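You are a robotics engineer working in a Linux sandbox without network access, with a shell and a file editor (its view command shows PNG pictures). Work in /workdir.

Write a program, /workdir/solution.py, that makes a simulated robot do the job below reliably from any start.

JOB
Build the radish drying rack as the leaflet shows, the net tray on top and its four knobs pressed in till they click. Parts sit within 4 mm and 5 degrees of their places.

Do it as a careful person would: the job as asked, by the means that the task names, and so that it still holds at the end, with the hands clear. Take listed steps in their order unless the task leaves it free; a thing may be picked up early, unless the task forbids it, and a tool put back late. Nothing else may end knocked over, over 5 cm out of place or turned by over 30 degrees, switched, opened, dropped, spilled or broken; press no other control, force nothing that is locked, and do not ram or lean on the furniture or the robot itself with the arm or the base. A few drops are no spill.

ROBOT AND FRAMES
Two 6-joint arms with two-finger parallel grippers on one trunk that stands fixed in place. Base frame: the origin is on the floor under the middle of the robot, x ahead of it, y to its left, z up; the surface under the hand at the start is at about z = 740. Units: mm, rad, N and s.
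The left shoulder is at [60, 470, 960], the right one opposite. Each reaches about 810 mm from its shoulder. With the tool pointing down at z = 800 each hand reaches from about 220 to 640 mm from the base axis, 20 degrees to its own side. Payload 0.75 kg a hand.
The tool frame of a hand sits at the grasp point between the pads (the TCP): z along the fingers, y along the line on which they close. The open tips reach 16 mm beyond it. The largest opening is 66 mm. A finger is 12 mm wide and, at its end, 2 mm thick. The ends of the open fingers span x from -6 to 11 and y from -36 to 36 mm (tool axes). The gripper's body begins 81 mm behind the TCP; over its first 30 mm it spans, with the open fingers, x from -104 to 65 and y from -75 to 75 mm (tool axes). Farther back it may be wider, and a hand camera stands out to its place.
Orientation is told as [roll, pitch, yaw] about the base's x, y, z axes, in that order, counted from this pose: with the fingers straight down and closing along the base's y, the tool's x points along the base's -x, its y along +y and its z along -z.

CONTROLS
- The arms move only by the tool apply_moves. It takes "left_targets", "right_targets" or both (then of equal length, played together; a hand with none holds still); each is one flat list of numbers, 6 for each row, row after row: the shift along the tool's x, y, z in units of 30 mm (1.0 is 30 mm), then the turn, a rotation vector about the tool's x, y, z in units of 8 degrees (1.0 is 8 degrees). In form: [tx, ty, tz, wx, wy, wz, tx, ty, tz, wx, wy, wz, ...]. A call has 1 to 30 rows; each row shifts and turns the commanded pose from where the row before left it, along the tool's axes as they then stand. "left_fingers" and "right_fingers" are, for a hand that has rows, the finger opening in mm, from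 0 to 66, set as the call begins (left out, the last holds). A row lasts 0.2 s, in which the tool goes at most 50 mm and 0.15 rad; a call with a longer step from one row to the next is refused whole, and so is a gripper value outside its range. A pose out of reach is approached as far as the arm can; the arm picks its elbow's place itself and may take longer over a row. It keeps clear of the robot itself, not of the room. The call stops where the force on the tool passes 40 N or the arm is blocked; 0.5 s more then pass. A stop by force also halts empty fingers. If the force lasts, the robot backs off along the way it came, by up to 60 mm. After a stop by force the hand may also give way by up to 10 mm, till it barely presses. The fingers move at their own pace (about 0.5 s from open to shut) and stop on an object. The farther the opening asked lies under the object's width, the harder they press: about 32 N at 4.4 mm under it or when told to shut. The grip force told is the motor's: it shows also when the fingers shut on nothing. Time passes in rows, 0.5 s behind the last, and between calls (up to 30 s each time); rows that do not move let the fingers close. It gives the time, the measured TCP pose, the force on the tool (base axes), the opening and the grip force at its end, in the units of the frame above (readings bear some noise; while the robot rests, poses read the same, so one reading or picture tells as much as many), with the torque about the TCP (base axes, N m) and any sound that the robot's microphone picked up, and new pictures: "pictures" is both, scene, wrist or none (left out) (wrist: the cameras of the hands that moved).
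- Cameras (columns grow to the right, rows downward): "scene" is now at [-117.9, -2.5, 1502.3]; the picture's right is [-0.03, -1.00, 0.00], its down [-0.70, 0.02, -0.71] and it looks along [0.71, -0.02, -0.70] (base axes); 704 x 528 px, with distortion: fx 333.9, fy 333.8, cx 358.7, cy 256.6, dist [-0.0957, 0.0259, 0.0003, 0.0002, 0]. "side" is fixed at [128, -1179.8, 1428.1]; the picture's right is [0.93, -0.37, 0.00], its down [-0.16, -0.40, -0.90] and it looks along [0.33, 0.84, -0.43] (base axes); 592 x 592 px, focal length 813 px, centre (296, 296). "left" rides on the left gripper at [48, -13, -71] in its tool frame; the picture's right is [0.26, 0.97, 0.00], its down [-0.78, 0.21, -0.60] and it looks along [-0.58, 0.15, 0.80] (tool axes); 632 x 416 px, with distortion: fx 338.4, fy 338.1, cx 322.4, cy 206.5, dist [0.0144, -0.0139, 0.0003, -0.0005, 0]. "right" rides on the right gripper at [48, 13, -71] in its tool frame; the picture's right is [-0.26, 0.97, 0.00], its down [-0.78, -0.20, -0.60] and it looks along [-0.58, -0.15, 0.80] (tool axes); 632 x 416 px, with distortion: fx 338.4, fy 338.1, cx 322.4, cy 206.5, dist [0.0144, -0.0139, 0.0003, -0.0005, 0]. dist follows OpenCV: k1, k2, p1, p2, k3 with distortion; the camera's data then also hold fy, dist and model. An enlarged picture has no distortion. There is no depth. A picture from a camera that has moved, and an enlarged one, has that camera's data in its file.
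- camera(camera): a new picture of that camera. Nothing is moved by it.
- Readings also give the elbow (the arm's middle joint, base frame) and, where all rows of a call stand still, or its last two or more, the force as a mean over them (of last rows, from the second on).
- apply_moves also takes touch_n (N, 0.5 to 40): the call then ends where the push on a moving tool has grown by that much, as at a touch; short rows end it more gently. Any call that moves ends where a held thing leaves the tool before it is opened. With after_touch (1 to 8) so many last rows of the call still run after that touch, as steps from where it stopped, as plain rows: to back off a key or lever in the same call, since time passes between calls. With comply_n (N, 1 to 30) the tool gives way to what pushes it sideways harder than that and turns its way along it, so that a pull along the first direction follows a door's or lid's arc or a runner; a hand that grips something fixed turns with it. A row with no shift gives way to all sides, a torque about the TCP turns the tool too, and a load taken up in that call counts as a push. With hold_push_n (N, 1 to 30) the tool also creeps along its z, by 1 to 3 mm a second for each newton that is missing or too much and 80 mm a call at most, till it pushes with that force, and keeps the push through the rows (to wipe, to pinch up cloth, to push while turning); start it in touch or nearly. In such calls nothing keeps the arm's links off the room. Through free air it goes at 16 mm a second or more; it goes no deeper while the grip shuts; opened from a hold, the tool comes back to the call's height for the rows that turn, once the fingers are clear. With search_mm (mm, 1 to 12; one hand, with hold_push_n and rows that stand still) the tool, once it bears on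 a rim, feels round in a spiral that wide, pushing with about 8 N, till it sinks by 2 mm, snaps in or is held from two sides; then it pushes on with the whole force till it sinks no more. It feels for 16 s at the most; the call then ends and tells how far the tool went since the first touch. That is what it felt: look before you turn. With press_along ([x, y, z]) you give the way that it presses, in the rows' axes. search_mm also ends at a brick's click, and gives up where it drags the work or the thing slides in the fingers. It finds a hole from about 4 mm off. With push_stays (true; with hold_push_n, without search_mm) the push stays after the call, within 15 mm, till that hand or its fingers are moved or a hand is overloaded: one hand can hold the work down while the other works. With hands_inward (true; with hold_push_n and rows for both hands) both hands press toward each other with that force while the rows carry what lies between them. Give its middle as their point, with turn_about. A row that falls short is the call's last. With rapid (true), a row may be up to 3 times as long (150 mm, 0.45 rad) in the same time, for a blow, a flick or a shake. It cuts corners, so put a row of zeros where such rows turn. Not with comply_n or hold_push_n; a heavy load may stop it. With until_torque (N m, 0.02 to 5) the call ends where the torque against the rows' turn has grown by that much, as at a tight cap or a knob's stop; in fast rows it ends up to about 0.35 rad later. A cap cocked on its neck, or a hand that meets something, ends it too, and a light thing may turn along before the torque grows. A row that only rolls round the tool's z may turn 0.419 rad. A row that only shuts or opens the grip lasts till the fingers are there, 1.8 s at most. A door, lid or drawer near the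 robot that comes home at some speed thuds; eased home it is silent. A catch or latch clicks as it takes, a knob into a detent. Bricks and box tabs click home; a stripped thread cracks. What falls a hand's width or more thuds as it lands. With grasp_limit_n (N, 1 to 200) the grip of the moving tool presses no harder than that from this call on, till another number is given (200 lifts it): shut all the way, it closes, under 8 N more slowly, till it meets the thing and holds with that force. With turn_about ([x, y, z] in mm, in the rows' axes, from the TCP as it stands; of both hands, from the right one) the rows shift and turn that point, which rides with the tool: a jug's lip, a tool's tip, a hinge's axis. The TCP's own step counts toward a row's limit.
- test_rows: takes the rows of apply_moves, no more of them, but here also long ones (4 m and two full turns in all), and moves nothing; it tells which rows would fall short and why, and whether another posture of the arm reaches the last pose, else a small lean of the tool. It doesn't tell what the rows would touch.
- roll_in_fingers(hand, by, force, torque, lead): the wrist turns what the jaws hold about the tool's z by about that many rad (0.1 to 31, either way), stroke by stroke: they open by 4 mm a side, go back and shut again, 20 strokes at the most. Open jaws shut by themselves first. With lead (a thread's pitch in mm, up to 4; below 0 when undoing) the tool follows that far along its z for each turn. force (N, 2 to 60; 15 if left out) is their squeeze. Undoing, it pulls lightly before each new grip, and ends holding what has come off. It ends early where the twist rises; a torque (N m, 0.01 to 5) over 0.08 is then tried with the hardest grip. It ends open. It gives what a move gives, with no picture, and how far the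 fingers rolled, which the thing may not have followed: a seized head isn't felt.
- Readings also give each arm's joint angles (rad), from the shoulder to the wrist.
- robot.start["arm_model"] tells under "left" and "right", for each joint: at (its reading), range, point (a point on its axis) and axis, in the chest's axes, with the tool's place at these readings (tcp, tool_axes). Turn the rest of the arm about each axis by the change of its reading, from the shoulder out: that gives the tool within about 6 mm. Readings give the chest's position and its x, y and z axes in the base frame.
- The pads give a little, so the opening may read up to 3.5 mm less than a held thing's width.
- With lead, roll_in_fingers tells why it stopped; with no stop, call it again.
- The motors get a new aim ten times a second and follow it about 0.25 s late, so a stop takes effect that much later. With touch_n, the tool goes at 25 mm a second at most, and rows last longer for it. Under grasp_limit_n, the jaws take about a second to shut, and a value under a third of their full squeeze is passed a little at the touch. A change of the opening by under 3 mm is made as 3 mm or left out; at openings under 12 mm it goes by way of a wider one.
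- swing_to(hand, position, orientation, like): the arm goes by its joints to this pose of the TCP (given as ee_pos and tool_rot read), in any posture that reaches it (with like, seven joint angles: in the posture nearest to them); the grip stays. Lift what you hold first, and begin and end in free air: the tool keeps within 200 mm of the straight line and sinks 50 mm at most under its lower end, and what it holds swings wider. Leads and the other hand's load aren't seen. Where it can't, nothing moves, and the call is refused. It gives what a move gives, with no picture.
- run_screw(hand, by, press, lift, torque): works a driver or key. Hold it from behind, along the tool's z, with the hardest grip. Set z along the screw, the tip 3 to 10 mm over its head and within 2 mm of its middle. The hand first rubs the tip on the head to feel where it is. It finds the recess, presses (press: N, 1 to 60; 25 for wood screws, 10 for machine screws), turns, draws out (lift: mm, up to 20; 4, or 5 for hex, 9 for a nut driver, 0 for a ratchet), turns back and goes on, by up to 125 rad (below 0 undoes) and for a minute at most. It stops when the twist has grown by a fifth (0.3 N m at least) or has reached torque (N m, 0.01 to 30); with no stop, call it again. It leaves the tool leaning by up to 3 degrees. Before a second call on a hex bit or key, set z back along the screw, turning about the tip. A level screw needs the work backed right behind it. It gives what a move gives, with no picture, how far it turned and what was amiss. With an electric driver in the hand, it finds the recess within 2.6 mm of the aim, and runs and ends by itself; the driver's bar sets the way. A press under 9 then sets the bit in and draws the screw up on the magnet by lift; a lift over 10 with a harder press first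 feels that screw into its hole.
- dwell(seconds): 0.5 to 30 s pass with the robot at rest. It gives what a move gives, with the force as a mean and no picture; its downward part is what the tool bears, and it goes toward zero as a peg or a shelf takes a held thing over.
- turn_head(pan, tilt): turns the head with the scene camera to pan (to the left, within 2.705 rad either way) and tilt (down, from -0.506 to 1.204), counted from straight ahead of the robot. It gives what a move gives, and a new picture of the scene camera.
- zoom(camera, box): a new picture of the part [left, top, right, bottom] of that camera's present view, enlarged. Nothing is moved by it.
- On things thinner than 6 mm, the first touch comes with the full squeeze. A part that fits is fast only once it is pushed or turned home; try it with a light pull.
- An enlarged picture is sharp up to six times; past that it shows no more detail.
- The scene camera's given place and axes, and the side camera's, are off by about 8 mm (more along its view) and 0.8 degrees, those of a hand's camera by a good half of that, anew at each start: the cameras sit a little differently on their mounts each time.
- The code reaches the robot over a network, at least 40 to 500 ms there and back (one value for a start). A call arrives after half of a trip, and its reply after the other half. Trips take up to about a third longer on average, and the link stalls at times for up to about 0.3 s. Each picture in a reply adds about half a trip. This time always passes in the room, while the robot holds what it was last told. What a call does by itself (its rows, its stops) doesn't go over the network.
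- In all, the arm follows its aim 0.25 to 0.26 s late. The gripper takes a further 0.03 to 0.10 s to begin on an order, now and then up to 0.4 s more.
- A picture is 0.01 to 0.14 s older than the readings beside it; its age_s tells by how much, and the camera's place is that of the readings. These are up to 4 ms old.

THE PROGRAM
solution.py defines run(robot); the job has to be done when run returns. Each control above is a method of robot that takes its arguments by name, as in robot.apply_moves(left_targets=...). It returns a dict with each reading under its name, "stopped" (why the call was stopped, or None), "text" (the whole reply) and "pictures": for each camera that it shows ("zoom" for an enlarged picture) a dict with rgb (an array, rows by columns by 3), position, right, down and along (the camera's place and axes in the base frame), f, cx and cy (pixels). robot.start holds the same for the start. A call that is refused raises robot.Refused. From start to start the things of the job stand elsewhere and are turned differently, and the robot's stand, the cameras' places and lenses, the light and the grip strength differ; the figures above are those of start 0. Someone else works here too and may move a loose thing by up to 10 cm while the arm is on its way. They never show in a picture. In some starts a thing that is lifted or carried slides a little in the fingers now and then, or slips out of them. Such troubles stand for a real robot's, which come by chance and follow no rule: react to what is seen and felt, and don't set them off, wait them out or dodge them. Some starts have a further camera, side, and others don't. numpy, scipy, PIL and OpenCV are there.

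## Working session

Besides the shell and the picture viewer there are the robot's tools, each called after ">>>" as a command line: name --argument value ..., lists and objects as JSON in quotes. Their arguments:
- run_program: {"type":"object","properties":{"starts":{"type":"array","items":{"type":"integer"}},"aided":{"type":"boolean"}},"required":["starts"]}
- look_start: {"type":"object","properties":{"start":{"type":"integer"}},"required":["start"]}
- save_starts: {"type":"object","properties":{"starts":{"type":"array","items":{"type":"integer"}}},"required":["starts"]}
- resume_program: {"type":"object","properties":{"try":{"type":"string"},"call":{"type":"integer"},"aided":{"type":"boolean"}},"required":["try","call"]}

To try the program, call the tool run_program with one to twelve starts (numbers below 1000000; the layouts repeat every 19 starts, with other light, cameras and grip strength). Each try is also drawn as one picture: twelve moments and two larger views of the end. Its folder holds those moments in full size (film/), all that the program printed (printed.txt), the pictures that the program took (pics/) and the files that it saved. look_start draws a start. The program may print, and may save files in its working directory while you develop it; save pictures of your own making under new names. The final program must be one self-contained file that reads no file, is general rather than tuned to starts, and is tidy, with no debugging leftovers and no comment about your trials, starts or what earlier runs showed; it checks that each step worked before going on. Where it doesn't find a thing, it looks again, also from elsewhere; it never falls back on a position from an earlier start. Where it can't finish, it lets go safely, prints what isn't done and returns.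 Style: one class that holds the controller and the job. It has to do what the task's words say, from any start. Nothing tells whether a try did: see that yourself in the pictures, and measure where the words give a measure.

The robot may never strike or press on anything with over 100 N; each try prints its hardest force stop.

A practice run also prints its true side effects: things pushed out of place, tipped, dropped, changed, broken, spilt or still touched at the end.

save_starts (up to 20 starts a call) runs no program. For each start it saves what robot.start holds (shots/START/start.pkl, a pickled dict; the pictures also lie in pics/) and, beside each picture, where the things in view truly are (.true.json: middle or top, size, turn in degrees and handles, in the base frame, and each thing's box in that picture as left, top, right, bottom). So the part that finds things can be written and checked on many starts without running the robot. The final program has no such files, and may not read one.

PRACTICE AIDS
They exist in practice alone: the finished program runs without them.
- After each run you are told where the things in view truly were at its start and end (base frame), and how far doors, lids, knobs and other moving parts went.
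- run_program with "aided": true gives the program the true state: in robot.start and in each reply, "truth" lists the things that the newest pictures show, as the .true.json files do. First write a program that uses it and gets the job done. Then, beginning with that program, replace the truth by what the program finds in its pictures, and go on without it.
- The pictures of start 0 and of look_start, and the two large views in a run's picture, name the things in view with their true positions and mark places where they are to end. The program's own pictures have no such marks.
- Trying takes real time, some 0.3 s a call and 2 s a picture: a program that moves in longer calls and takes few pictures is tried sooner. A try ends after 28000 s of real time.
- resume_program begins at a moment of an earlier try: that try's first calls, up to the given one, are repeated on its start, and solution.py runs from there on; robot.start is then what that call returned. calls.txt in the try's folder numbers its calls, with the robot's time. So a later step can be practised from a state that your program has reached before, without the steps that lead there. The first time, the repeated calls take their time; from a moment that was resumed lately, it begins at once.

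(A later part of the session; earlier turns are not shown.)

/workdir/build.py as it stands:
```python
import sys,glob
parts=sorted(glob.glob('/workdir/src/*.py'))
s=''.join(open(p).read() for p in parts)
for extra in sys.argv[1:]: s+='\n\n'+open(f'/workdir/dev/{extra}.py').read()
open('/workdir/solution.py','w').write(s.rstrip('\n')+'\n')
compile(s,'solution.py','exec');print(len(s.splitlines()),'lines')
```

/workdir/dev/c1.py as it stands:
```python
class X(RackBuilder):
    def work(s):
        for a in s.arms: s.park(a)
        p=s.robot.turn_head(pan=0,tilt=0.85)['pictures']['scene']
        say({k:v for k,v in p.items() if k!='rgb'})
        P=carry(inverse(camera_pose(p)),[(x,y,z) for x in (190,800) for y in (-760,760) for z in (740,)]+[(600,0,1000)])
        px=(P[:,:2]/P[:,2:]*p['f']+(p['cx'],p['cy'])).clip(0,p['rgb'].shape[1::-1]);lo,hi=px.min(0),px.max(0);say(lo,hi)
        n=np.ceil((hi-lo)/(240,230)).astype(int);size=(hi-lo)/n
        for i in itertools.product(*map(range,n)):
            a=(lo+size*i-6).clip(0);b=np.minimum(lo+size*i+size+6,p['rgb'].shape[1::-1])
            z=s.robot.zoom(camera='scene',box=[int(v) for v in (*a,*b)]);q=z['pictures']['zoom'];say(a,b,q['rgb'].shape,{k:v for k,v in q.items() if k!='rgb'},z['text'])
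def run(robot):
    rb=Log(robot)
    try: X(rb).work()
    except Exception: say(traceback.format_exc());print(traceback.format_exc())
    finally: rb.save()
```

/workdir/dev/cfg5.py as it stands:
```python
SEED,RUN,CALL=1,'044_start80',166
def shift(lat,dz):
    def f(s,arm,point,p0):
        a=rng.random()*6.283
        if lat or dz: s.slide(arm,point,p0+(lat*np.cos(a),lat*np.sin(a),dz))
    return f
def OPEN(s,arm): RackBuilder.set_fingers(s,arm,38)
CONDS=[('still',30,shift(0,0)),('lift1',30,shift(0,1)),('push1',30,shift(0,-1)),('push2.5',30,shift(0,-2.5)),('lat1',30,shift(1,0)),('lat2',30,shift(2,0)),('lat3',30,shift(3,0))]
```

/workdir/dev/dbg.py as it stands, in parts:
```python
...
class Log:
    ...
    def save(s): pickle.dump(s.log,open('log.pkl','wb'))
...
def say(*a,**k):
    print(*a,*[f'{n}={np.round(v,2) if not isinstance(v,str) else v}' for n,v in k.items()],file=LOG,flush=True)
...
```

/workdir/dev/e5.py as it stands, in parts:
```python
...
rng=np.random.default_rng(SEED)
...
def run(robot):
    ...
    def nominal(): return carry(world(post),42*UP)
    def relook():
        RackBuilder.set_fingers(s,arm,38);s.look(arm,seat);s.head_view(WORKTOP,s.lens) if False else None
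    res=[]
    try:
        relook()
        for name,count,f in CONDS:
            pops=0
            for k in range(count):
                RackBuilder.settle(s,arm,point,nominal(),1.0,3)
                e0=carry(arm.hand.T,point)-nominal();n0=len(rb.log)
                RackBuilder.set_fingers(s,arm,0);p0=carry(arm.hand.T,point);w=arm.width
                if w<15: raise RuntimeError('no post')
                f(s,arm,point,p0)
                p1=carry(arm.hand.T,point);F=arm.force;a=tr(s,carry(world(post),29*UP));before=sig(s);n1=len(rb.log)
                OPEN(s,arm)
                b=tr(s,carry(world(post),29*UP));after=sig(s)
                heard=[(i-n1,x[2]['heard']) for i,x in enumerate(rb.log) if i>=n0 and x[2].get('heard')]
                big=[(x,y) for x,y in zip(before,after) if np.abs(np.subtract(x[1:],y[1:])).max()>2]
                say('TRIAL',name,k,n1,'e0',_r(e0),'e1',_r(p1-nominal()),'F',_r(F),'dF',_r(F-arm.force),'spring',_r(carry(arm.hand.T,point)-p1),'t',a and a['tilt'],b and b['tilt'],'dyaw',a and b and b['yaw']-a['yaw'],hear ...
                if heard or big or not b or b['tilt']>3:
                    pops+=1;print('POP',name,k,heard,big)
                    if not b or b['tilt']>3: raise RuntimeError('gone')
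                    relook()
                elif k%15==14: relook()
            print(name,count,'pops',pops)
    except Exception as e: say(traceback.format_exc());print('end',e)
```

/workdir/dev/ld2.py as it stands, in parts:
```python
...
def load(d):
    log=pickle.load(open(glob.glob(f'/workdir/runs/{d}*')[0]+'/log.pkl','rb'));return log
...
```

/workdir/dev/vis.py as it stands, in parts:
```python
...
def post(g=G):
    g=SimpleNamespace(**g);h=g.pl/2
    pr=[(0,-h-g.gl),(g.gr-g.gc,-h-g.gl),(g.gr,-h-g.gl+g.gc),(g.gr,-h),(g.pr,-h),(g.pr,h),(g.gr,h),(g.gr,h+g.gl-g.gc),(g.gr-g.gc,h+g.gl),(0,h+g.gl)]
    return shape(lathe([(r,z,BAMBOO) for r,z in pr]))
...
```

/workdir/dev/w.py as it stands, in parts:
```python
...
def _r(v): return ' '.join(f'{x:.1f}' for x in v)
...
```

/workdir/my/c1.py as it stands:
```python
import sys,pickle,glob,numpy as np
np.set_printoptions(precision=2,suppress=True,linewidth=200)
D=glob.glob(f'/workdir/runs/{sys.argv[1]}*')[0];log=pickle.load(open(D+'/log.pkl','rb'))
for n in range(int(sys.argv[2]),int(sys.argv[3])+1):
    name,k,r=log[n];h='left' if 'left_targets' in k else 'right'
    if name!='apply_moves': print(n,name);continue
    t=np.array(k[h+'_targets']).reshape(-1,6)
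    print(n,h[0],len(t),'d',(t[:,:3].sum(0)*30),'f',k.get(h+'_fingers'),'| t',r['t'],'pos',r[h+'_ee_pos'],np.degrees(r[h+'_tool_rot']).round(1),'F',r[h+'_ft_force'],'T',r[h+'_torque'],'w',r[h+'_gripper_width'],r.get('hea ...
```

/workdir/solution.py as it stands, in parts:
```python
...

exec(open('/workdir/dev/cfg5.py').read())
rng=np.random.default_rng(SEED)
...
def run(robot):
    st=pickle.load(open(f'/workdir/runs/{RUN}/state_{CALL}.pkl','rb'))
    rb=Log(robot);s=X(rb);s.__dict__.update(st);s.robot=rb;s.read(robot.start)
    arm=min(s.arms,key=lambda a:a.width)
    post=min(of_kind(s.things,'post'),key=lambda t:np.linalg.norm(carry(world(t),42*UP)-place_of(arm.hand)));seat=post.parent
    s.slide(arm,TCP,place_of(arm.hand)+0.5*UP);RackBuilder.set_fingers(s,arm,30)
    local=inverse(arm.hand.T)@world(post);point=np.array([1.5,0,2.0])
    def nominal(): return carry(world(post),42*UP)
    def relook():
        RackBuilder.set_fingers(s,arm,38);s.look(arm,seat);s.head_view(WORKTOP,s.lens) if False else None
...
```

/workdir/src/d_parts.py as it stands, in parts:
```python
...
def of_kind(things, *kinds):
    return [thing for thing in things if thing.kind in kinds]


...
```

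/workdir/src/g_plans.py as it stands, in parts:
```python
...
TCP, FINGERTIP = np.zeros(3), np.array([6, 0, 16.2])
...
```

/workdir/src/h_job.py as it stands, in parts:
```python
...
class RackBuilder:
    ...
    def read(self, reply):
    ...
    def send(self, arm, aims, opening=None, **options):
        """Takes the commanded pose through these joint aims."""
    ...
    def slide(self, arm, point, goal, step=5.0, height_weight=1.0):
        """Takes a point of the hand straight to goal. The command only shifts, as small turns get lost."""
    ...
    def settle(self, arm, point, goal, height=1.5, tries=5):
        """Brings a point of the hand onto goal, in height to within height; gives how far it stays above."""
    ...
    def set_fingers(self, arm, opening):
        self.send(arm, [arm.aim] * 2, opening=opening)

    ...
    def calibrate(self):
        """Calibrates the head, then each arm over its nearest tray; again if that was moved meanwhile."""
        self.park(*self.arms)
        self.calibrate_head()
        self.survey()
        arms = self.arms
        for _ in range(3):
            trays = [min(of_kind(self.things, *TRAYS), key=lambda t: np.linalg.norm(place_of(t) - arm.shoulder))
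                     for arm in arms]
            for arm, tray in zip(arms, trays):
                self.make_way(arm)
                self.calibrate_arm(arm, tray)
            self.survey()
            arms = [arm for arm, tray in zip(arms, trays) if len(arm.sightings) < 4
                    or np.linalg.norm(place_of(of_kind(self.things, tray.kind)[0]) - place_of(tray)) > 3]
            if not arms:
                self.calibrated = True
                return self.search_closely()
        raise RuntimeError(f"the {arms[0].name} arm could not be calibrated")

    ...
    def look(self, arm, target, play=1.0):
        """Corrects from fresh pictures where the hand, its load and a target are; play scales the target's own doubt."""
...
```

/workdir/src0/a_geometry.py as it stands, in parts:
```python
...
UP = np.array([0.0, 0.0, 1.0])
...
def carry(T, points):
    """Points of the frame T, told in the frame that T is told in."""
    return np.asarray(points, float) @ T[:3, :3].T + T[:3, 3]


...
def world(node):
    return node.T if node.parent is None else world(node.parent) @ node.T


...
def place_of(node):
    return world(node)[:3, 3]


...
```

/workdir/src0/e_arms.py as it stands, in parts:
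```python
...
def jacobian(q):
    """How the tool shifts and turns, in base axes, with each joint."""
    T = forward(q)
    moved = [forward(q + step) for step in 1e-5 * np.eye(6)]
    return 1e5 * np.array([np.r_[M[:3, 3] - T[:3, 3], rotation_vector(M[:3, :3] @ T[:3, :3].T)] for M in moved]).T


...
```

>>> resume_program --try "044_start80" --call 166 --aided true

```text
start 80: the program ran to its end; ended at 448 s after 59 calls; force stops 0; side effects: rack post0 on the floor; picture: runs/048_start80/film.png
truly, at the start (base frame, mm): drip tray middle [512.0, -11.0, 756.0], turned 163.0 degrees; slatted tray middle [552.0, 510.0, 756.0], turned 90.0 degrees; net tray middle [522.0, -398.0, 756.0], turned 90.0 degrees; bamboo post middle [498.0, 272.0, 785.0], turned -92.0 degrees; bamboo post middle [528.0, -178.0, 785.0], turned -95.0 degrees; bamboo post middle [546.0, 270.0, 785.0], turned -92.0 degrees; bamboo post middle [576.0, -182.0, 785.0], turned -95.0 degrees; bamboo post middle [594.0, 268.0, 785.0], turned -92.0 degrees; bamboo post middle [624.0, -186.0, 785.0], turned -95.0 degrees; bamboo post middle [642.0, 267.0, 785.0], turned -92.0 degrees; bamboo post middle [672.0, -190.0, 785.0], turned -95.0 degrees; corner knob middle [414.0, 180.0, 752.0], turned -51.0 degrees; corner knob middle [383.0, -283.0, 752.0], turned 149.0 degrees; corner knob middle [658.0, 146.0, 752.0], turned -154.0 degrees; corner knob middle [334.0, -58.0, 752.0], turned -57.0 degrees; peg board middle [552.0, -180.0, 748.0], turned -95.0 degrees
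truly, at the end (base frame, mm): drip tray middle [463.0, 19.0, 756.0], turned 91.0 degrees; slatted tray middle [552.0, 510.0, 756.0], turned 90.0 degrees; net tray middle [522.0, -398.0, 756.0], turned 90.0 degrees; bamboo post middle [528.0, 131.0, 801.0], turned -119.0 degrees; bamboo post middle [528.0, -178.0, 785.0], turned -95.0 degrees; bamboo post middle [373.0, 125.0, 821.0], turned -75.0 degrees; bamboo post middle [576.0, -182.0, 785.0], turned -95.0 degrees; bamboo post middle [594.0, 269.0, 785.0], turned -92.0 degrees; bamboo post middle [624.0, -186.0, 785.0], turned -95.0 degrees; bamboo post middle [642.0, 267.0, 785.0], turned -92.0 degrees; bamboo post middle [672.0, -190.0, 785.0], turned -95.0 degrees; corner knob middle [414.0, 180.0, 752.0], turned -51.0 degrees; corner knob middle [383.0, -283.0, 752.0], turned 149.0 degrees; corner knob middle [400.0, 363.0, 752.0], turned 90.0 degrees; corner knob middle [334.0, -58.0, 752.0], turned -57.0 degrees; peg board middle [522.0, 271.0, 748.0], turned -92.0 degrees
POP still 12 [] [(('drip', 463.0, 14.0, 756.0, 0), ('drip', 465.0, 18.0, 756.0, 0)), (('bamb', 526.0, 127.0, 801.0, 0), ('bamb', 533.0, 132.0, 802.0, 6)), (('bamb', 390.0, 120.0, 801.0, 1), ('bamb', 393.0, 129.0, 802.0, 5))]
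end gone
```

```bash
cd /workdir && grep -E "TRIAL|Error" runs/048*/dbg.txt | awk 'NR%4==1' | cut -c1-190 | head -60; tail -3 runs/048*/dbg.txt | cut -c1-300
```

```text
TRIAL still 0 9 e0 1.0 0.2 0.4 e1 1.5 -0.4 0.1 F -2.5 2.1 1.7 dF -2.6 1.4 1.2 spring 0.6 -0.5 0.1 t 1 0 dyaw 0.0  
TRIAL still 4 23 e0 -0.1 0.0 0.9 e1 -0.5 -0.3 0.7 F 1.0 -0.3 1.6 dF 0.8 0.6 1.2 spring -0.4 0.0 -0.2 t 0 0 dyaw 0.0  
TRIAL still 8 39 e0 0.5 0.4 -0.1 e1 0.5 0.5 -0.5 F -1.3 1.9 4.8 dF -1.2 0.5 3.3 spring 0.0 0.1 -0.0 t 0 0 dyaw 0.0  
TRIAL still 12 59 e0 -3.5 2.4 -2.9 e1 -3.1 3.5 -2.9 F 0.7 -1.5 -0.3 dF 0.6 -0.8 1.2 spring -0.3 0.6 -0.2 t 1 None dyaw None  [(('drip', 463.0, 14.0, 756.0, 0), ('drip', 465.0, 18.0, 756.0, 0
                             ^^^^^^^^^^^^^^^^^^^^^^^^^^
RuntimeError: gone
```

```bash
cd /workdir && grep -E "TRIAL|Error|HEARD" runs/048*/dbg.txt | cut -c1-150; cat runs/048*/calls.txt | tail -8; python - <<'EOF'
import numpy as np
print()
EOF
```

```text
TRIAL still 0 9 e0 1.0 0.2 0.4 e1 1.5 -0.4 0.1 F -2.5 2.1 1.7 dF -2.6 1.4 1.2 spring 0.6 -0.5 0.1 t 1 0 dyaw 0.0  
TRIAL still 1 13 e0 -0.1 0.0 0.5 e1 0.1 -0.3 0.9 F 0.6 1.4 0.8 dF 0.3 1.8 1.3 spring 0.3 -0.0 0.3 t 0 0 dyaw 0.0  
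TRIAL still 2 18 e0 -1.6 1.1 -0.2 e1 -1.7 1.2 -0.1 F 2.2 -2.6 0.9 dF 0.9 -1.4 2.5 spring -1.0 0.7 -0.1 t 0 0 dyaw 0.0  
TRIAL still 3 21 e0 -0.2 -0.7 0.8 e1 -0.3 -0.5 0.7 F -0.4 -0.3 0.9 dF -0.8 0.1 -0.7 spring 0.2 0.5 0.2 t 0 0 dyaw 0.0  
TRIAL still 4 23 e0 -0.1 0.0 0.9 e1 -0.5 -0.3 0.7 F 1.0 -0.3 1.6 dF 0.8 0.6 1.2 spring -0.4 0.0 -0.2 t 0 0 dyaw 0.0  
TRIAL still 5 28 e0 0.3 0.8 0.2 e1 0.0 0.5 0.2 F -1.9 1.1 -0.6 dF -0.7 -0.3 -1.2 spring -0.5 -0.6 0.1 t 1 0 dyaw 0.0  
TRIAL still 6 30 e0 -0.4 -0.0 0.3 e1 0.1 0.1 0.4 F -1.1 1.1 0.8 dF -0.1 0.7 1.2 spring -0.8 -0.4 -0.0 t 0 0 dyaw 0.0  
TRIAL still 7 35 e0 0.6 0.8 0.3 e1 0.6 0.2 0.3 F 1.4 -0.7 2.8 dF 1.5 -0.4 2.6 spring -0.7 0.8 -0.3 t 1 0 dyaw 0.0  
TRIAL still 8 39 e0 0.5 0.4 -0.1 e1 0.5 0.5 -0.5 F -1.3 1.9 4.8 dF -1.2 0.5 3.3 spring 0.0 0.1 -0.0 t 0 0 dyaw 0.0  
TRIAL still 9 44 e0 -1.0 -1.1 -0.5 e1 -0.3 -1.2 -0.3 F -0.6 1.6 0.2 dF 0.3 0.3 -1.0 spring -0.2 -0.5 0.1 t 2 0 dyaw 0.0  
TRIAL still 10 49 e0 0.0 1.9 -1.0 e1 0.2 1.6 -0.5 F 0.7 1.5 0.1 dF 1.2 1.0 1.8 spring 0.2 0.3 0.8 t 1 0 dyaw 0.0  
TRIAL still 11 54 e0 0.3 -1.1 1.5 e1 0.7 -0.8 1.7 F 0.6 -0.7 0.0 dF 0.0 0.5 0.8 spring -0.3 -0.3 -0.0 t 1 0 dyaw 0.0  
TRIAL still 12 59 e0 -3.5 2.4 -2.9 e1 -3.1 3.5 -2.9 F 0.7 -1.5 -0.3 dF 0.6 -0.8 1.2 spring -0.3 0.6 -0.2 t 1 None dyaw None  [(('drip', 463.0, 14.0, 7
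    if not b or b['tilt']>3: raise RuntimeError('gone')
RuntimeError: gone
218 439.2 s apply_moves
219 440.6 s apply_moves
220 442.0 s apply_moves
221 442.9 s apply_moves
222 443.9 s apply_moves
223 444.9 s apply_moves
224 446.2 s apply_moves
225 447.6 s apply_moves
```

View /workdir/runs/048_start80/film.png

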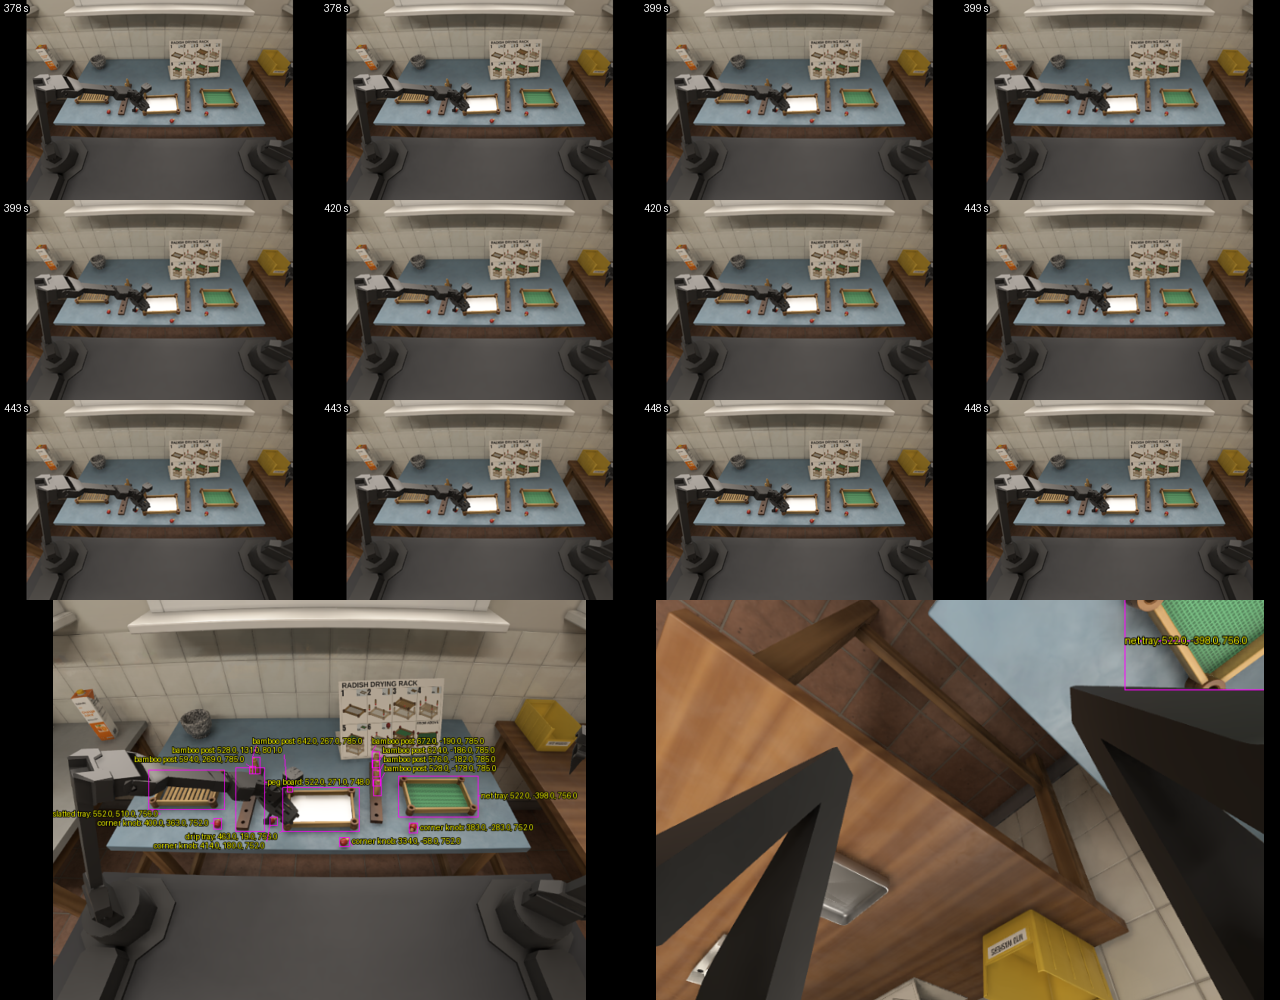

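```bash
cd /workdir && grep -l grasp_limit runs/*/solution.py | tr '\n' ' '; echo; grep -n -B3 -A8 grasp_limit runs/036*/solution.py | head -60; cat > my/t1.py <<'EOF'
import pickle,glob,sys
for f in sorted(glob.glob('/workdir/runs/0[2-4]*/log.pkl')):
    try: log=pickle.load(open(f,'rb'))
    except Exception: continue
    n=sum('grasp_limit_n' in k and k['grasp_limit_n']<100 for _,k,_ in log);ev=[];last=-9
    for i,(name,k,r) in enumerate(log):
        if 'thud' in str(r.get('heard')):
            if i-last>3: ev.append((i,{a:round(b,1) for a,b in k.items() if 'fing' in a or 'limit' in a},{a:round(b,1) for a,b in log[i-1][1].items() if 'fing' in a or 'limit' in a}))
            last=i
    if n or ev: print(f.split('/')[3],n,ev)
EOF
python my/t1.py
```

```text
runs/029_start38/solution.py runs/035_start57/solution.py runs/036_start38/solution.py runs/037_start39/solution.py runs/037_start45/solution.py runs/037_start51/solution.py runs/037_start57/solution.py runs/039_start45/solution.py 
11-        s.r=s.robot.apply_moves(**{s.h+'_targets':row*n},**k);s.show(tag or f'{d} {w}')
12-def run(robot):
13-    r=Raw(robot,'right')
14:    r.go(n=2,w=0,grasp_limit_n=3,tag='lim3',pictures='wrist')
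15-    for _ in range(8):
16-        r.go((0,0,-2.5))
17-        if r.r['right_ee_pos'][2]<812: break
18-    r.go(pictures='wrist')
19-    r.go(n=2,w=37.6,pictures='wrist')
20-    r.go(n=6)
026_start38 0 [(318, {'right_fingers': np.float64(38.4)}, {})]
037_start39 8 [(235, {'left_fingers': np.float64(37.8)}, {}), (322, {}, {}), (349, {}, {'left_fingers': np.float64(39.5)})]
037_start45 11 [(208, {}, {'right_fingers': np.float64(37.3)}), (227, {'grasp_limit_n': 200, 'right_fingers': 0}, {}), (352, {}, {}), (626, {}, {})]
037_start51 5 []
037_start57 2 []
044_start80 0 [(167, {'left_fingers': np.float64(38.4)}, {})]
044_start81 0 [(513, {'left_fingers': np.float64(38.2)}, {})]
044_start82 0 [(333, {}, {})]
044_start83 0 [(472, {'right_fingers': np.float64(37.8)}, {})]
044_start86 0 [(379, {}, {})]
044_start87 0 [(462, {'left_fingers': np.float64(37.7)}, {})]
```

```bash
cd /workdir && grep -n -B6 -A6 grasp_limit runs/037_start39/solution.py | head -50; python my/c1.py 037_start39 226 236 | cut -c1-170;grep -E "^\[(22[4-9]|23[0-7]) " runs/037_start39/dbg.txt | cut -c1-150;  python my/c1.py 037_start45 199 209 | cut -c1-170; grep -E "^\[(19[6-9]|20[0-9]) " runs/037_start45/dbg.txt | cut -c1-150
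```

```text
1405-        return True
1406-
1407-    def spread_fingers(self, arm, opening):
1408-        self.send(arm, [arm.aim] * 2, opening=opening)
1409-
1410-    def grip(self, arm, force=FULL_GRIP):
1411:        self.send(arm, [arm.aim] * 2, opening=0, grasp_limit_n=force)
1412-
1413-    def park(self, *arms):
1414-        """Takes the arms out of each other's way and out of the head's view."""
1415-        for arm in arms:
1416-            T = pose((330, 640 * arm.side, 1060), leaning(0.56 * arm.side, 0))
1417-            if arm.held:
226 l 1 d [-0.01 -0.5   0.18] f None | t 433.4 pos [369.6, 65.3, 816.5] [  1.  -17.7 -62. ] F [0.4, -0.9, 1.2] T [0.02, 0.03, 0.0] w 17.5  
227 l 1 d [ 0.42 -0.27  2.47] f None | t 434.3 pos [369.4, 65.1, 814.3] [  1.  -17.6 -62. ] F [-0.5, 1.0, 3.2] T [0.05, 0.04, -0.02] w 17.5  
228 l 1 d [ 0.17 -0.1   0.54] f None | t 435.1 pos [369.6, 64.8, 814.3] [  1.  -17.7 -62. ] F [-0.9, 2.1, 2.3] T [0.16, 0.15, 0.0] w 17.5  
229 l 1 d [0. 0. 0.] f None | t 436.0 pos [369.6, 64.7, 814.3] [  1.  -17.7 -62. ] F [-1.5, 2.0, 5.5] T [0.11, 0.12, 0.01] w 17.5  
230 l 2 d [0. 0. 0.] f 0 | t 437.4 pos [369.8, 64.4, 814.3] [  1.  -17.8 -61.8] F [0.3, 0.7, 2.6] T [0.03, 0.1, 0.01] w 18.5  
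231 l 1 d [2.27 0.97 4.86] f None | t 438.3 pos [370.5, 62.7, 812.5] [  1.2 -18.3 -61.9] F [0.6, 0.2, 6.2] T [0.07, 0.04, 0.01] w 18.7  
232 l 1 d [3.89 0.34 2.46] f None | t 439.1 pos [370.2, 63.7, 809.5] [  1.3 -18.6 -61.9] F [1.5, -1.0, 5.3] T [0.07, 0.03, -0.02] w 18.7  
233 l 1 d [ 0.61 -0.24 -1.17] f None | t 440.0 pos [369.9, 64.5, 808.7] [  1.3 -18.5 -62. ] F [1.9, -2.2, 3.9] T [0.03, 0.0, 0.01] w 18.5  
234 l 1 d [-1.88 -0.92 -2.45] f None | t 440.8 pos [369.6, 64.9, 808.5] [  1.3 -18.4 -61.9] F [1.9, -1.2, 2.7] T [-0.04, -0.02, -0.03] w 18.5  
235 l 2 d [0. 0. 0.] f 37.81993632734015 | t 441.9 pos [367.3, 66.5, 807.4] [  1.  -17.7 -62.2] F [0.1, 0.4, 0.6] T [-0.02, -0.1, -0.01] w 37.6 thud 
236 l 5 d [ -3.29  -0.23 -54.  ] f None | t 443.6 pos [357.6, 77.7, 848.4] [  0.6 -16.6 -62.3] F [0.9, -2.2, -1.7] T [-0.06, -0.04, 0.0] w 37.6  
[226 433s]     settle z=23.0 n=3 off -0.2 0.8 -0.0 F 0.4 -0.9 1.2
[228 435s]     settle z=20.5 n=2 off -0.3 0.3 0.3 F -0.9 2.1 2.3
[229 436s]   look l drip tray rel -0.1 0.0 -0.1 moved -0.0 -0.0 0.0 a=0.93/260 all=0.91/274  hold 0.1 -0.1 -0.0 0.0 -0.2 -0.0 a=0.60/100
[234 441s]     settle z=15.5 n=4 off 0.6 -0.3 -0.4 F 1.9 -1.2 2.7
[234 441s]   lower True 0.3 0.0 -4.9 0.1 -1.4 0.7
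[235 442s] HEARD thud
[237 444s]   look l post rel 3.2 -1.5 -0.0 moved 2.8 -1.2 0.0 a=0.01/87 all=0.67/358 
[237 444s] !!! the post is not where it was < look<look<leave<leave<move<move<fill_corner
199 r 1 d [ 0.68 -0.8   0.97] f None | t 350.2 pos [542.0, -103.2, 820.6] [  0.5 -15.2  32.1] F [3.8, 2.3, 0.3] T [-0.02, 0.02, 0.0] w 17.2  
200 r 1 d [2.08 0.37 4.43] f None | t 350.9 pos [540.8, -104.0, 816.1] [  0.5 -15.3  32.1] F [2.4, 2.4, 0.0] T [-0.01, 0.01, -0.04] w 17.2  
201 r 1 d [-2.02  0.16  2.15] f None | t 351.7 pos [541.4, -103.8, 817.1] [  0.5 -15.2  32.1] F [-3.9, -3.6, -0.1] T [-0.03, 0.0, 0.01] w 17.2  
202 r 1 d [-0.95  0.07 -0.54] f None | t 352.5 pos [542.1, -103.4, 817.8] [  0.5 -15.2  32.1] F [-4.4, -2.6, 0.0] T [-0.01, -0.01, 0.01] w 17.2  
203 r 1 d [0.04 0.04 2.5 ] f None | t 353.2 pos [542.4, -102.8, 816.1] [  0.5 -15.1  32.1] F [-4.0, -3.4, 1.3] T [-0.02, 0.02, -0.03] w 17.2  
204 r 1 d [0. 0. 0.] f None | t 354.0 pos [542.4, -102.8, 816.1] [  0.5 -15.1  32.1] F [-3.8, -3.3, 0.1] T [-0.03, 0.03, 0.01] w 17.2  
205 r 2 d [0. 0. 0.] f 0 | t 355.2 pos [544.5, -101.7, 816.3] [  0.6 -15.7  32.1] F [1.0, 0.1, 2.3] T [-0.12, 0.04, 0.0] w 18.3  
206 r 1 d [ 4.14 -0.4   0.75] f None | t 356.0 pos [542.1, -103.4, 810.7] [  0.5 -15.4  32.1] F [4.1, 2.9, 3.6] T [0.0, 0.05, 0.0] w 18.3  
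207 r 2 d [0. 0. 0.] f 37.28541913751608 | t 358.7 pos [541.7, -104.2, 811.5] [  0.3 -15.   32.1] F [-1.2, -1.1, -0.6] T [0.04, -0.01, 0.0] w 37.2  
208 r 5 d [ -4.3    2.08 -57.64] f None | t 360.3 pos [530.8, -112.0, 856.5] [  0.2 -14.4  32.1] F [4.4, 3.4, -1.1] T [-0.03, -0.07, 0.02] w 37.2 thud 
209 r 1 d [0. 0. 0.] f None | t 361.0 pos [530.5, -112.2, 856.6] [  0.2 -14.4  32.1] F [4.0, 2.4, -0.8] T [0.04, -0.06, 0.02] w 37.2  
[197 349s]     settle z=29.0 n=3 off 0.8 0.5 0.6 F 1.5 0.1 -0.9
[199 350s]     settle z=26.0 n=2 off 0.0 0.1 -0.3 F 3.8 2.3 0.3
[202 352s]     settle z=23.0 n=3 off 0.1 -0.1 -0.1 F -4.4 -2.6 0.0
[203 353s]     settle z=20.5 n=1 off 0.3 0.5 0.7 F -4.0 -3.4 1.3
[204 354s]   look r drip tray rel 0.2 0.0 -0.0 moved 0.1 0.0 0.0 a=0.98/174 all=0.98/174  hold -0.0 0.0 -0.1 0.1 0.3 -0.0 a=0.64/101
[206 356s]     settle z=15.5 n=1 off -0.2 -0.5 0.4 F 4.1 2.9 3.6
[206 356s]   lower True -0.2 -0.2 -4.1 -0.3 0.9 0.0
[208 360s] HEARD thud
[209 361s]   look r post rel 0.3 -2.1 -0.1 moved -0.4 -2.4 -0.0 a=0.02/102 all=0.62/265 
[209 361s] !!! the post is not where it was < look<look<leave<leave<move<move<fill_corner
```

```bash
cd /workdir && python - <<'EOF'
s=open('dev/e5.py').read()
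s=s.replace("RackBuilder.settle(s,arm,point,nominal(),1.0,3)","""for _ in range(3):
                    miss=nominal()-carry(arm.hand.T,point)
                    if np.hypot(*miss[:2])<TOL and abs(miss[2])<2.5: break
                    s.slide(arm,point,carry(arm.hand.T,point)+0.6*miss,12,0.4)""")
s=s.replace("RackBuilder.set_fingers(s,arm,0);p0","s.send(arm,[arm.aim]*2,opening=0,grasp_limit_n=200);p0")
s=s.replace("OPEN(s,arm)\n","OPEN(s,arm);s.send(arm,[arm.aim]*3)\n")
s=s.replace("heard or '',big or '')","heard or '',big or '','w',[(x[2][arm.name+'_gripper_width'],x[2][arm.name+'_gripper_force']) for x in rb.log[n1:-2]])")
s=s.replace("print('end',e)","print('end',e)\n    for _,_,r in rb.log: r.pop('pictures',None)\n    rb.save()")
open('dev/e5.py','w').write(s)
EOF
cat > dev/cfg5.py <<'EOF'
SEED,RUN,CALL,TOL=1,'044_start80',166,1.2
def shift(lat,dz):
    def f(s,arm,point,p0):
        a=rng.random()*6.283
        if lat or dz: s.slide(arm,point,p0+(lat*np.cos(a),lat*np.sin(a),dz))
    return f
def OPEN(s,arm):
    for f in (6,1): s.send(arm,[arm.aim]*2,opening=0,grasp_limit_n=f)
    s.send(arm,[arm.aim]*2,opening=22)
    s.send(arm,[arm.aim]*2,opening=38)
CONDS=[('still',60,shift(0,0)),('push1.5',40,shift(0,-1.5)),('lat1',40,shift(1,0)),('lat2',40,shift(2,0)),('lat3',30,shift(3,0))]
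EOF
python build.py dbg w e5
```

```text
2103 lines
```

>>> resume_program --try "044_start80" --call 166 --aided true

```text
start 80: the program ran to its end; ended at 545 s after 132 calls; force stops 0; side effects: none; picture: runs/049_start80/film.png
truly, at the start (base frame, mm): drip tray middle [512.0, -11.0, 756.0], turned 163.0 degrees; slatted tray middle [552.0, 510.0, 756.0], turned 90.0 degrees; net tray middle [522.0, -398.0, 756.0], turned 90.0 degrees; bamboo post middle [498.0, 272.0, 785.0], turned -92.0 degrees; bamboo post middle [528.0, -178.0, 785.0], turned -95.0 degrees; bamboo post middle [546.0, 270.0, 785.0], turned -92.0 degrees; bamboo post middle [576.0, -182.0, 785.0], turned -95.0 degrees; bamboo post middle [594.0, 268.0, 785.0], turned -92.0 degrees; bamboo post middle [624.0, -186.0, 785.0], turned -95.0 degrees; bamboo post middle [642.0, 267.0, 785.0], turned -92.0 degrees; bamboo post middle [672.0, -190.0, 785.0], turned -95.0 degrees; corner knob middle [414.0, 180.0, 752.0], turned -51.0 degrees; corner knob middle [383.0, -283.0, 752.0], turned 149.0 degrees; corner knob middle [658.0, 146.0, 752.0], turned -154.0 degrees; corner knob middle [334.0, -58.0, 752.0], turned -57.0 degrees; peg board middle [552.0, -180.0, 748.0], turned -95.0 degrees
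truly, at the end (base frame, mm): drip tray middle [406.0, 108.0, 756.0], turned 74.0 degrees; slatted tray middle [552.0, 510.0, 756.0], turned 90.0 degrees; net tray middle [522.0, -398.0, 756.0], turned 90.0 degrees; bamboo post middle [388.0, 125.0, 758.0], turned 69.0 degrees; bamboo post middle [528.0, -178.0, 785.0], turned -95.0 degrees; bamboo post middle [467.0, 225.0, 750.0], turned -95.0 degrees; bamboo post middle [576.0, -182.0, 785.0], turned -95.0 degrees; bamboo post middle [594.0, 270.0, 785.0], turned -94.0 degrees; bamboo post middle [624.0, -186.0, 785.0], turned -95.0 degrees; bamboo post middle [642.0, 266.0, 785.0], turned -94.0 degrees; bamboo post middle [672.0, -190.0, 785.0], turned -95.0 degrees; corner knob middle [396.0, 243.0, 752.0], turned 43.0 degrees; corner knob middle [383.0, -283.0, 752.0], turned 149.0 degrees; corner knob middle [400.0, 363.0, 752.0], turned 90.0 degrees; corner knob middle [334.0, -58.0, 752.0], turned -57.0 degrees; peg board middle [523.0, 275.0, 748.0], turned -94.0 degrees
POP still 18 [] [(('drip', 463.0, 14.0, 756.0, 0), ('drip', 406.0, 108.0, 756.0, 0)), (('bamb', 526.0, 127.0, 801.0, 0), ('bamb', 388.0, 125.0, 758.0, 90)), (('bamb', 390.0, 120.0, 801.0, 0), ('bamb', 467.0, 225.0, 750.0, 90))]
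end gone
```

```bash
cd /workdir; grep -E "TRIAL" runs/049*/dbg.txt | awk 'NR%10==1' | cut -c1-220 | head -30; grep TRIAL runs/049*/dbg.txt | tail -2 | cut -c1-400
```

```text
TRIAL still 0 8 e0 0.1 0.9 0.5 e1 1.1 -0.0 0.8 F 0.9 -0.4 0.9 dF 1.4 -0.7 1.7 spring -0.7 0.4 -0.2 t 1 0 dyaw 0.0   w [(17.8, 8.5), (18.1, 3.3), (22.1, 0.1)]
TRIAL still 10 71 e0 -0.4 0.7 -0.4 e1 -0.6 0.6 -0.4 F -0.2 0.9 -0.8 dF -0.9 1.3 -0.2 spring -0.5 1.0 -0.3 t 0 0 dyaw 0.0   w [(17.8, 8.5), (18.1, 3.0), (22.1, 0.1)]
TRIAL still 17 119 e0 -0.4 1.0 -2.0 e1 -0.3 1.2 -2.0 F -1.0 -0.6 1.4 dF -0.9 -0.2 0.9 spring -0.4 0.6 -0.3 t 1 0 dyaw 0.0   w [(17.8, 9.0), (18.1, 3.7), (22.1, 0.1)]
TRIAL still 18 128 e0 0.5 -0.3 1.6 e1 1.3 -1.0 2.6 F -1.5 2.1 0.3 dF -1.5 1.8 -0.7 spring 2.2 -4.2 5.6 t 0 None dyaw None  [(('drip', 463.0, 14.0, 756.0, 0), ('drip', 406.0, 108.0, 756.0, 0)), (('bamb', 526.0, 127.0, 801.0, 0), ('bamb', 388.0, 125.0, 758.0, 90)), (('bamb', 390.0, 120.0, 801.0, 0), ('bamb', 467.0, 225.0, 750.0, 90))] w [(17.8, 8.9), (18.1, 3.5), (22.1, 0.1)]
```

```bash
cd /workdir && cat > my/t2.py <<'EOF'
import sys,pickle,glob,numpy as np
np.set_printoptions(precision=1,suppress=True,linewidth=200)
D=glob.glob(f'/workdir/runs/{sys.argv[1]}*')[0];log=pickle.load(open(D+'/log.pkl','rb'))
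a=int(sys.argv[2]);b=int(sys.argv[3]) if len(sys.argv)>3 else len(log)-1
for n in range(a%len(log),b+1):
    name,k,r=log[n];h='left' if 'left_targets' in k else 'right'
    if name!='apply_moves': print(n,name);continue
    T=[(*[int(v) for v in t['centre']],int(t['yaw']),t['tilt']) for t in r.get('truth',[]) if 'drip' in t['name'] or 'slat' in t['name'] and t['centre'][2]>800 or 'post' in t['name'] and t['centre'][2]!=785]
    print(n,k.get(h+'_fingers'),k.get('grasp_limit_n'),r['t'],r[h+'_ee_pos'],'F',r[h+'_ft_force'],'w',r[h+'_gripper_width'],r[h+'_gripper_force'],r.get('heard') or '',T)
EOF
python my/t2.py 049 -20; python - <<'EOF'
import pickle
log=pickle.load(open('/workdir/runs/049_start80/log.pkl','rb'));print(log[-1][2]['truth'][0]);print(log[-1][2]['text'])
EOF
```

```text
113 0 6 521.5 [394.2, 127.6, 811.9] F [0.3, -0.3, 0.5] w 17.8 8.5  [(463, 14, 756, 93, 0), (526, 127, 801, -118, 0), (390, 120, 801, -117, 1)]
114 0 1 522.6 [394.0, 127.8, 811.8] F [0.3, -0.3, 0.9] w 18.1 3.3  [(463, 14, 756, 93, 0), (526, 127, 801, -118, 0), (390, 121, 801, -117, 1)]
115 22 None 523.8 [393.9, 127.7, 811.8] F [0.2, 0.2, 1.5] w 22.1 0.1  [(463, 14, 756, 93, 0), (526, 127, 801, -118, 0), (390, 120, 801, -117, 0)]
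116 38 None 525.2 [393.9, 127.8, 811.8] F [-0.5, -0.3, 0.4] w 38.0 0.1  [(463, 14, 756, 93, 0), (526, 127, 801, -118, 0), (390, 120, 801, -117, 0)]
117 None None 526.5 [393.9, 127.9, 811.7] F [0.1, -1.0, 0.3] w 38.0 0.0  [(463, 14, 756, 93, 0), (526, 127, 801, -118, 0), (390, 120, 801, -117, 0)]
118 0 200 527.9 [393.9, 128.0, 811.7] F [-1.0, -0.6, 1.4] w 17.2 33.6  [(463, 14, 756, 93, 0), (526, 127, 801, -118, 0), (390, 121, 801, -117, 1)]
119 0 6 529.1 [394.2, 127.7, 811.7] F [1.1, -1.0, 1.0] w 17.8 9.0  [(463, 14, 756, 93, 0), (526, 127, 801, -118, 0), (391, 120, 801, -117, 1)]
120 0 1 530.2 [394.2, 128.0, 811.7] F [-0.1, -1.2, 0.1] w 18.1 3.7  [(463, 14, 756, 93, 0), (526, 127, 801, -118, 0), (391, 121, 801, -117, 1)]
121 22 None 531.4 [393.2, 129.0, 811.3] F [-1.0, 0.5, 0.4] w 22.1 0.1  [(463, 14, 756, 93, 0), (526, 127, 801, -118, 0), (390, 120, 801, -117, 0)]
122 38 None 532.8 [393.5, 128.7, 811.5] F [0.2, 0.4, 0.1] w 38.0 0.0  [(463, 14, 756, 93, 0), (526, 127, 801, -118, 0), (390, 120, 801, -117, 0)]
123 None None 534.1 [393.5, 128.6, 811.4] F [-0.1, -0.4, 0.5] w 38.0 0.0  [(463, 14, 756, 93, 0), (526, 127, 801, -118, 0), (390, 120, 801, -117, 0)]
124 None None 535.1 [395.8, 126.5, 814.9] F [-2.0, 3.0, 0.1] w 38.0 0.1  [(463, 14, 756, 93, 0), (526, 127, 801, -118, 0), (390, 120, 801, -117, 0)]
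125 None None 536.1 [395.2, 126.0, 815.4] F [-1.6, 1.3, 0.1] w 38.0 0.0  [(463, 14, 756, 93, 0), (526, 127, 801, -118, 0), (390, 120, 801, -117, 0)]
126 None None 537.0 [394.7, 126.5, 815.3] F [-0.9, 1.4, -0.6] w 38.0 0.1  [(463, 14, 756, 93, 0), (526, 127, 801, -118, 0), (390, 120, 801, -117, 0)]
127 0 200 538.4 [395.5, 125.8, 816.3] F [-1.5, 2.1, 0.3] w 17.2 33.4  [(463, 14, 756, 93, 0), (526, 127, 801, -118, 0), (390, 120, 801, -117, 0)]
128 0 6 539.6 [395.5, 125.6, 816.4] F [-0.8, 2.0, -0.2] w 17.8 8.9  [(463, 14, 756, 93, 0), (526, 127, 801, -118, 0), (390, 120, 801, -117, 0)]
129 0 1 540.7 [395.8, 125.7, 816.9] F [-0.6, 0.4, 0.1] w 18.1 3.5  [(463, 14, 756, 93, 0), (526, 127, 801, -118, 0), (390, 120, 802, -117, 0)]
130 22 None 542.1 [397.8, 120.0, 822.6] F [0.1, -0.1, 0.7] w 22.1 0.1  [(406, 108, 756, 74, 0), (394, 142, 758, -110, 90), (443, 266, 766, -51, 90)]
131 38 None 543.5 [397.9, 121.5, 822.0] F [-0.2, -0.3, 0.4] w 38.0 0.0  [(406, 108, 756, 74, 0), (388, 125, 758, 69, 90), (467, 225, 750, -95, 90)]
132 None None 544.8 [397.8, 121.7, 821.8] F [0.0, 0.3, 1.0] w 38.0 0.1  [(406, 108, 756, 74, 0), (388, 125, 758, 69, 90), (467, 225, 750, -95, 90)]
{'name': 'drip tray', 'centre': [406.0, 108.0, 756.0], 'size': [247.0, 163.0, 32.0], 'yaw': 74.0, 'tilt': 0, 'foot_top_z': [740.0, 772.0]}
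t: 544.8
left_ee_pos: [397.8, 121.7, 821.8]
left_tool_rot: [-0.016, -0.304, -0.662]
left_ft_force: [0.0, 0.3, 1.0]
left_mean force: [0.15, -0.06, 0.37]
left_torque: [-0.08, -0.02, 0.01]
left_gripper_width: 38.0
left_gripper_force: 0.1
left_joint angles: [0.813, 0.478, 0.0, 1.765, -0.051, 0.599, 0.187]
left_elbow: [191.1, 330.9, 1198.9]
right_ee_pos: [324.1, -644.9, 1063.4]
right_tool_rot: [-0.056, -0.056, -0.562]
right_ft_force: [-0.1, -0.2, -0.9]
right_mean force: [-0.01, 0.06, 0.06]
right_torque: [-0.05, -0.03, 0.0]
right_gripper_width: 65.9
right_gripper_force: 0.0
right_joint angles: [-0.55, -0.176, 0.0, 1.759, -0.056, 1.506, 0.016]
right_elbow: [64.9, -473.0, 1266.1]
left joints allow a turn about the tool's z of: [3.142, -2.793]
chest position: [-0.0, 0.1, 960.0]
chest axes: [[1.0, 0.0, 0.0], [0.0, 1.0, 0.0], [0.0, 0.0, 1.0]]
head pan, tilt: [0.0, 0.85]
```

```bash
cd /workdir && cat > dev/e5.py <<'EOF'
def tr(s,p):
    c=[t for t in s.robot.truth if 'post' in t['name'] and np.linalg.norm(np.array(t['centre'])-p)<12]
    return c[0] if c else None
def sig(s):
    return [(t['name'][:4],*t['centre'],t['tilt']) for t in s.robot.truth if 'tray' in t['name'] or 'post' in t['name']]
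POINT=np.array([1.5,0,2.0])
class H(X):
    def nominal(s): return carry(world(s.post),s.height*UP)
    def err(s): return carry(s.arm.hand.T,POINT)-s.nominal()
    def centre(s,off=0,tol=1.2):
        for _ in range(4):
            miss=off-s.err()
            if np.hypot(*miss[:2])<tol and abs(miss[2])<2.5: break
            s.slide(s.arm,POINT,carry(s.arm.hand.T,POINT)+0.6*miss,12,0.4)
    def f(s,w,n=2,**k): s.send(s.arm,[s.arm.aim]*n,opening=w,**k)
    def wait(s,n=3): s.send(s.arm,[s.arm.aim]*n)
    def aim_by(s,d,n=1,**k):
        a=s.arm.aim;s.send(s.arm,[a+np.linalg.inv(jacobian(s.arm.q))[:,:3]@np.array(d,float)*(i+1)/n for i in range(n)],**k)
    def mark(s):
        a=tr(s,carry(world(s.post),29*UP));s.info=f"n {len(s.robot.log)} e {_r(s.err())} F {_r(s.arm.force)} t {a and a['tilt']} z {a and a['centre'][2]}"
    def relook(s): s.f(38);s.look(s.arm,s.post.parent)
exec(open('/workdir/dev/cfg5.py').read())
rng=np.random.default_rng(SEED)
def run(robot):
    st=pickle.load(open(f'/workdir/runs/{RUN}/state_{CALL}.pkl','rb'))
    rb=Log(robot);s=H(rb);s.__dict__.update(st);s.robot=rb;s.read(robot.start);s.height=42
    s.arm=arm=min(s.arms,key=lambda a:a.width)
    s.post=post=min(of_kind(s.things,'post'),key=lambda t:np.linalg.norm(carry(world(t),42*UP)-place_of(arm.hand)))
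    s.slide(arm,TCP,place_of(arm.hand)+0.5*UP);s.f(30)
    try:
        s.relook()
        for name,count,f in CONDS:
            pops=0
            for k in range(count):
                before=sig(s);n0=len(rb.log);s.info='';y0=tr(s,carry(world(post),29*UP))['yaw']
                f(s,k)
                b=tr(s,carry(world(post),29*UP));after=sig(s)
                heard=[(i,x[2]['heard']) for i,x in enumerate(rb.log) if i>=n0 and x[2].get('heard')]
                big=[(x,y) for x,y in zip(before,after) if np.abs(np.subtract(x[1:],y[1:])).max()>2]
                say('TRIAL',name,k,s.info,'dyaw',b and b['yaw']-y0,heard or '','BIG' if big else '')
                if heard or big or not b or b['tilt']>3:
                    pops+=1;print('POP',name,k,s.info,heard,len(big))
                    if not b or b['tilt']>3: raise RuntimeError('gone')
                    s.relook()
                elif k%25==24: s.relook()
            print(name,count,'pops',pops,s.info)
    except Exception as e: say(traceback.format_exc());print('end',e)
    for _,_,r in rb.log: r.pop('pictures',None)
    rb.save()
EOF
cat > dev/cfg5.py <<'EOF'
SEED,RUN,CALL=1,'044_start80',166
def poke(lean):
    def f(s,k):
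        if k%10==0: s.centre(s.arm.hand.T[:3,1]*(3.7+lean)*(1 if k%20 else -1),0.6)
        s.f(26);s.mark();s.f(38,3)
    return f
CONDS=[('poke1',100,poke(1.0)),('poke1.8',100,poke(1.8))]
EOF
python build.py dbg w e5
```

```text
2106 lines
```

>>> resume_program --try "044_start80" --call 166 --aided true

```text
start 80: the program ran to its end; ended at 436 s after 44 calls; force stops 0; side effects: rack post2 is still touched; picture: runs/050_start80/film.png
truly, at the start (base frame, mm): drip tray middle [512.0, -11.0, 756.0], turned 163.0 degrees; slatted tray middle [552.0, 510.0, 756.0], turned 90.0 degrees; net tray middle [522.0, -398.0, 756.0], turned 90.0 degrees; bamboo post middle [498.0, 272.0, 785.0], turned -92.0 degrees; bamboo post middle [528.0, -178.0, 785.0], turned -95.0 degrees; bamboo post middle [546.0, 270.0, 785.0], turned -92.0 degrees; bamboo post middle [576.0, -182.0, 785.0], turned -95.0 degrees; bamboo post middle [594.0, 268.0, 785.0], turned -92.0 degrees; bamboo post middle [624.0, -186.0, 785.0], turned -95.0 degrees; bamboo post middle [642.0, 267.0, 785.0], turned -92.0 degrees; bamboo post middle [672.0, -190.0, 785.0], turned -95.0 degrees; corner knob middle [414.0, 180.0, 752.0], turned -51.0 degrees; corner knob middle [383.0, -283.0, 752.0], turned 149.0 degrees; corner knob middle [658.0, 146.0, 752.0], turned -154.0 degrees; corner knob middle [334.0, -58.0, 752.0], turned -57.0 degrees; peg board middle [552.0, -180.0, 748.0], turned -95.0 degrees
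truly, at the end (base frame, mm): drip tray middle [460.0, 17.0, 756.0], turned 94.0 degrees; slatted tray middle [552.0, 510.0, 756.0], turned 90.0 degrees; net tray middle [522.0, -398.0, 756.0], turned 90.0 degrees; bamboo post middle [532.0, 209.0, 750.0], turned -172.0 degrees; bamboo post middle [528.0, -178.0, 785.0], turned -95.0 degrees; bamboo post middle [379.0, 120.0, 811.0], turned -125.0 degrees; bamboo post middle [576.0, -182.0, 785.0], turned -95.0 degrees; bamboo post middle [594.0, 269.0, 785.0], turned -92.0 degrees; bamboo post middle [624.0, -186.0, 785.0], turned -95.0 degrees; bamboo post middle [642.0, 267.0, 785.0], turned -92.0 degrees; bamboo post middle [672.0, -190.0, 785.0], turned -95.0 degrees; corner knob middle [373.0, 192.0, 752.0], turned 116.0 degrees; corner knob middle [383.0, -283.0, 752.0], turned 149.0 degrees; corner knob middle [400.0, 363.0, 752.0], turned 90.0 degrees; corner knob middle [334.0, -58.0, 752.0], turned -57.0 degrees; peg board middle [522.0, 271.0, 748.0], turned -92.0 degrees
POP poke1 1 n 12 e -3.6 -4.6 0.1 F 0.6 -0.1 0.6 t 0 z 801.0 [] 3
POP poke1 14 n 44 e 2.1 2.8 0.9 F 0.2 -1.9 -1.1 t 0 z 801.0 [] 1
end gone
```

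```bash
cd /workdir; grep -E "TRIAL" runs/050*/dbg.txt | awk 'NR%10==2' | cut -c1-220 | head -30; python my/t2.py 050 -4
```

```text
TRIAL poke1 1 n 12 e -3.6 -4.6 0.1 F 0.6 -0.1 0.6 t 0 z 801.0 dyaw 2.0  BIG
TRIAL poke1 11 n 38 e 3.6 3.9 -0.3 F 1.2 -2.2 -1.5 t 2 z 801.0 dyaw 0.0  
41 26 None 431.6 [391.6, 129.5, 814.4] F [1.1, -1.0, -0.6] w 26.2 0.1  [(460, 15, 756, 95, 0), (532, 209, 750, -172, 90), (385, 120, 801, -117, 2)]
42 38 None 433.2 [391.3, 129.4, 814.5] F [1.5, -1.3, -0.9] w 38.2 0.1  [(460, 15, 756, 95, 0), (532, 209, 750, -172, 90), (384, 119, 801, -117, 0)]
43 26 None 434.4 [390.1, 128.2, 814.7] F [0.2, -1.9, -1.1] w 26.2 0.0  [(461, 17, 756, 94, 0), (532, 209, 750, -172, 90), (386, 121, 801, -116, 0)]
44 38 None 435.9 [391.3, 129.4, 814.7] F [1.2, -1.1, -1.7] w 38.2 0.1  [(460, 17, 756, 94, 0), (532, 209, 750, -172, 90), (379, 120, 811, -126, 17)]
```

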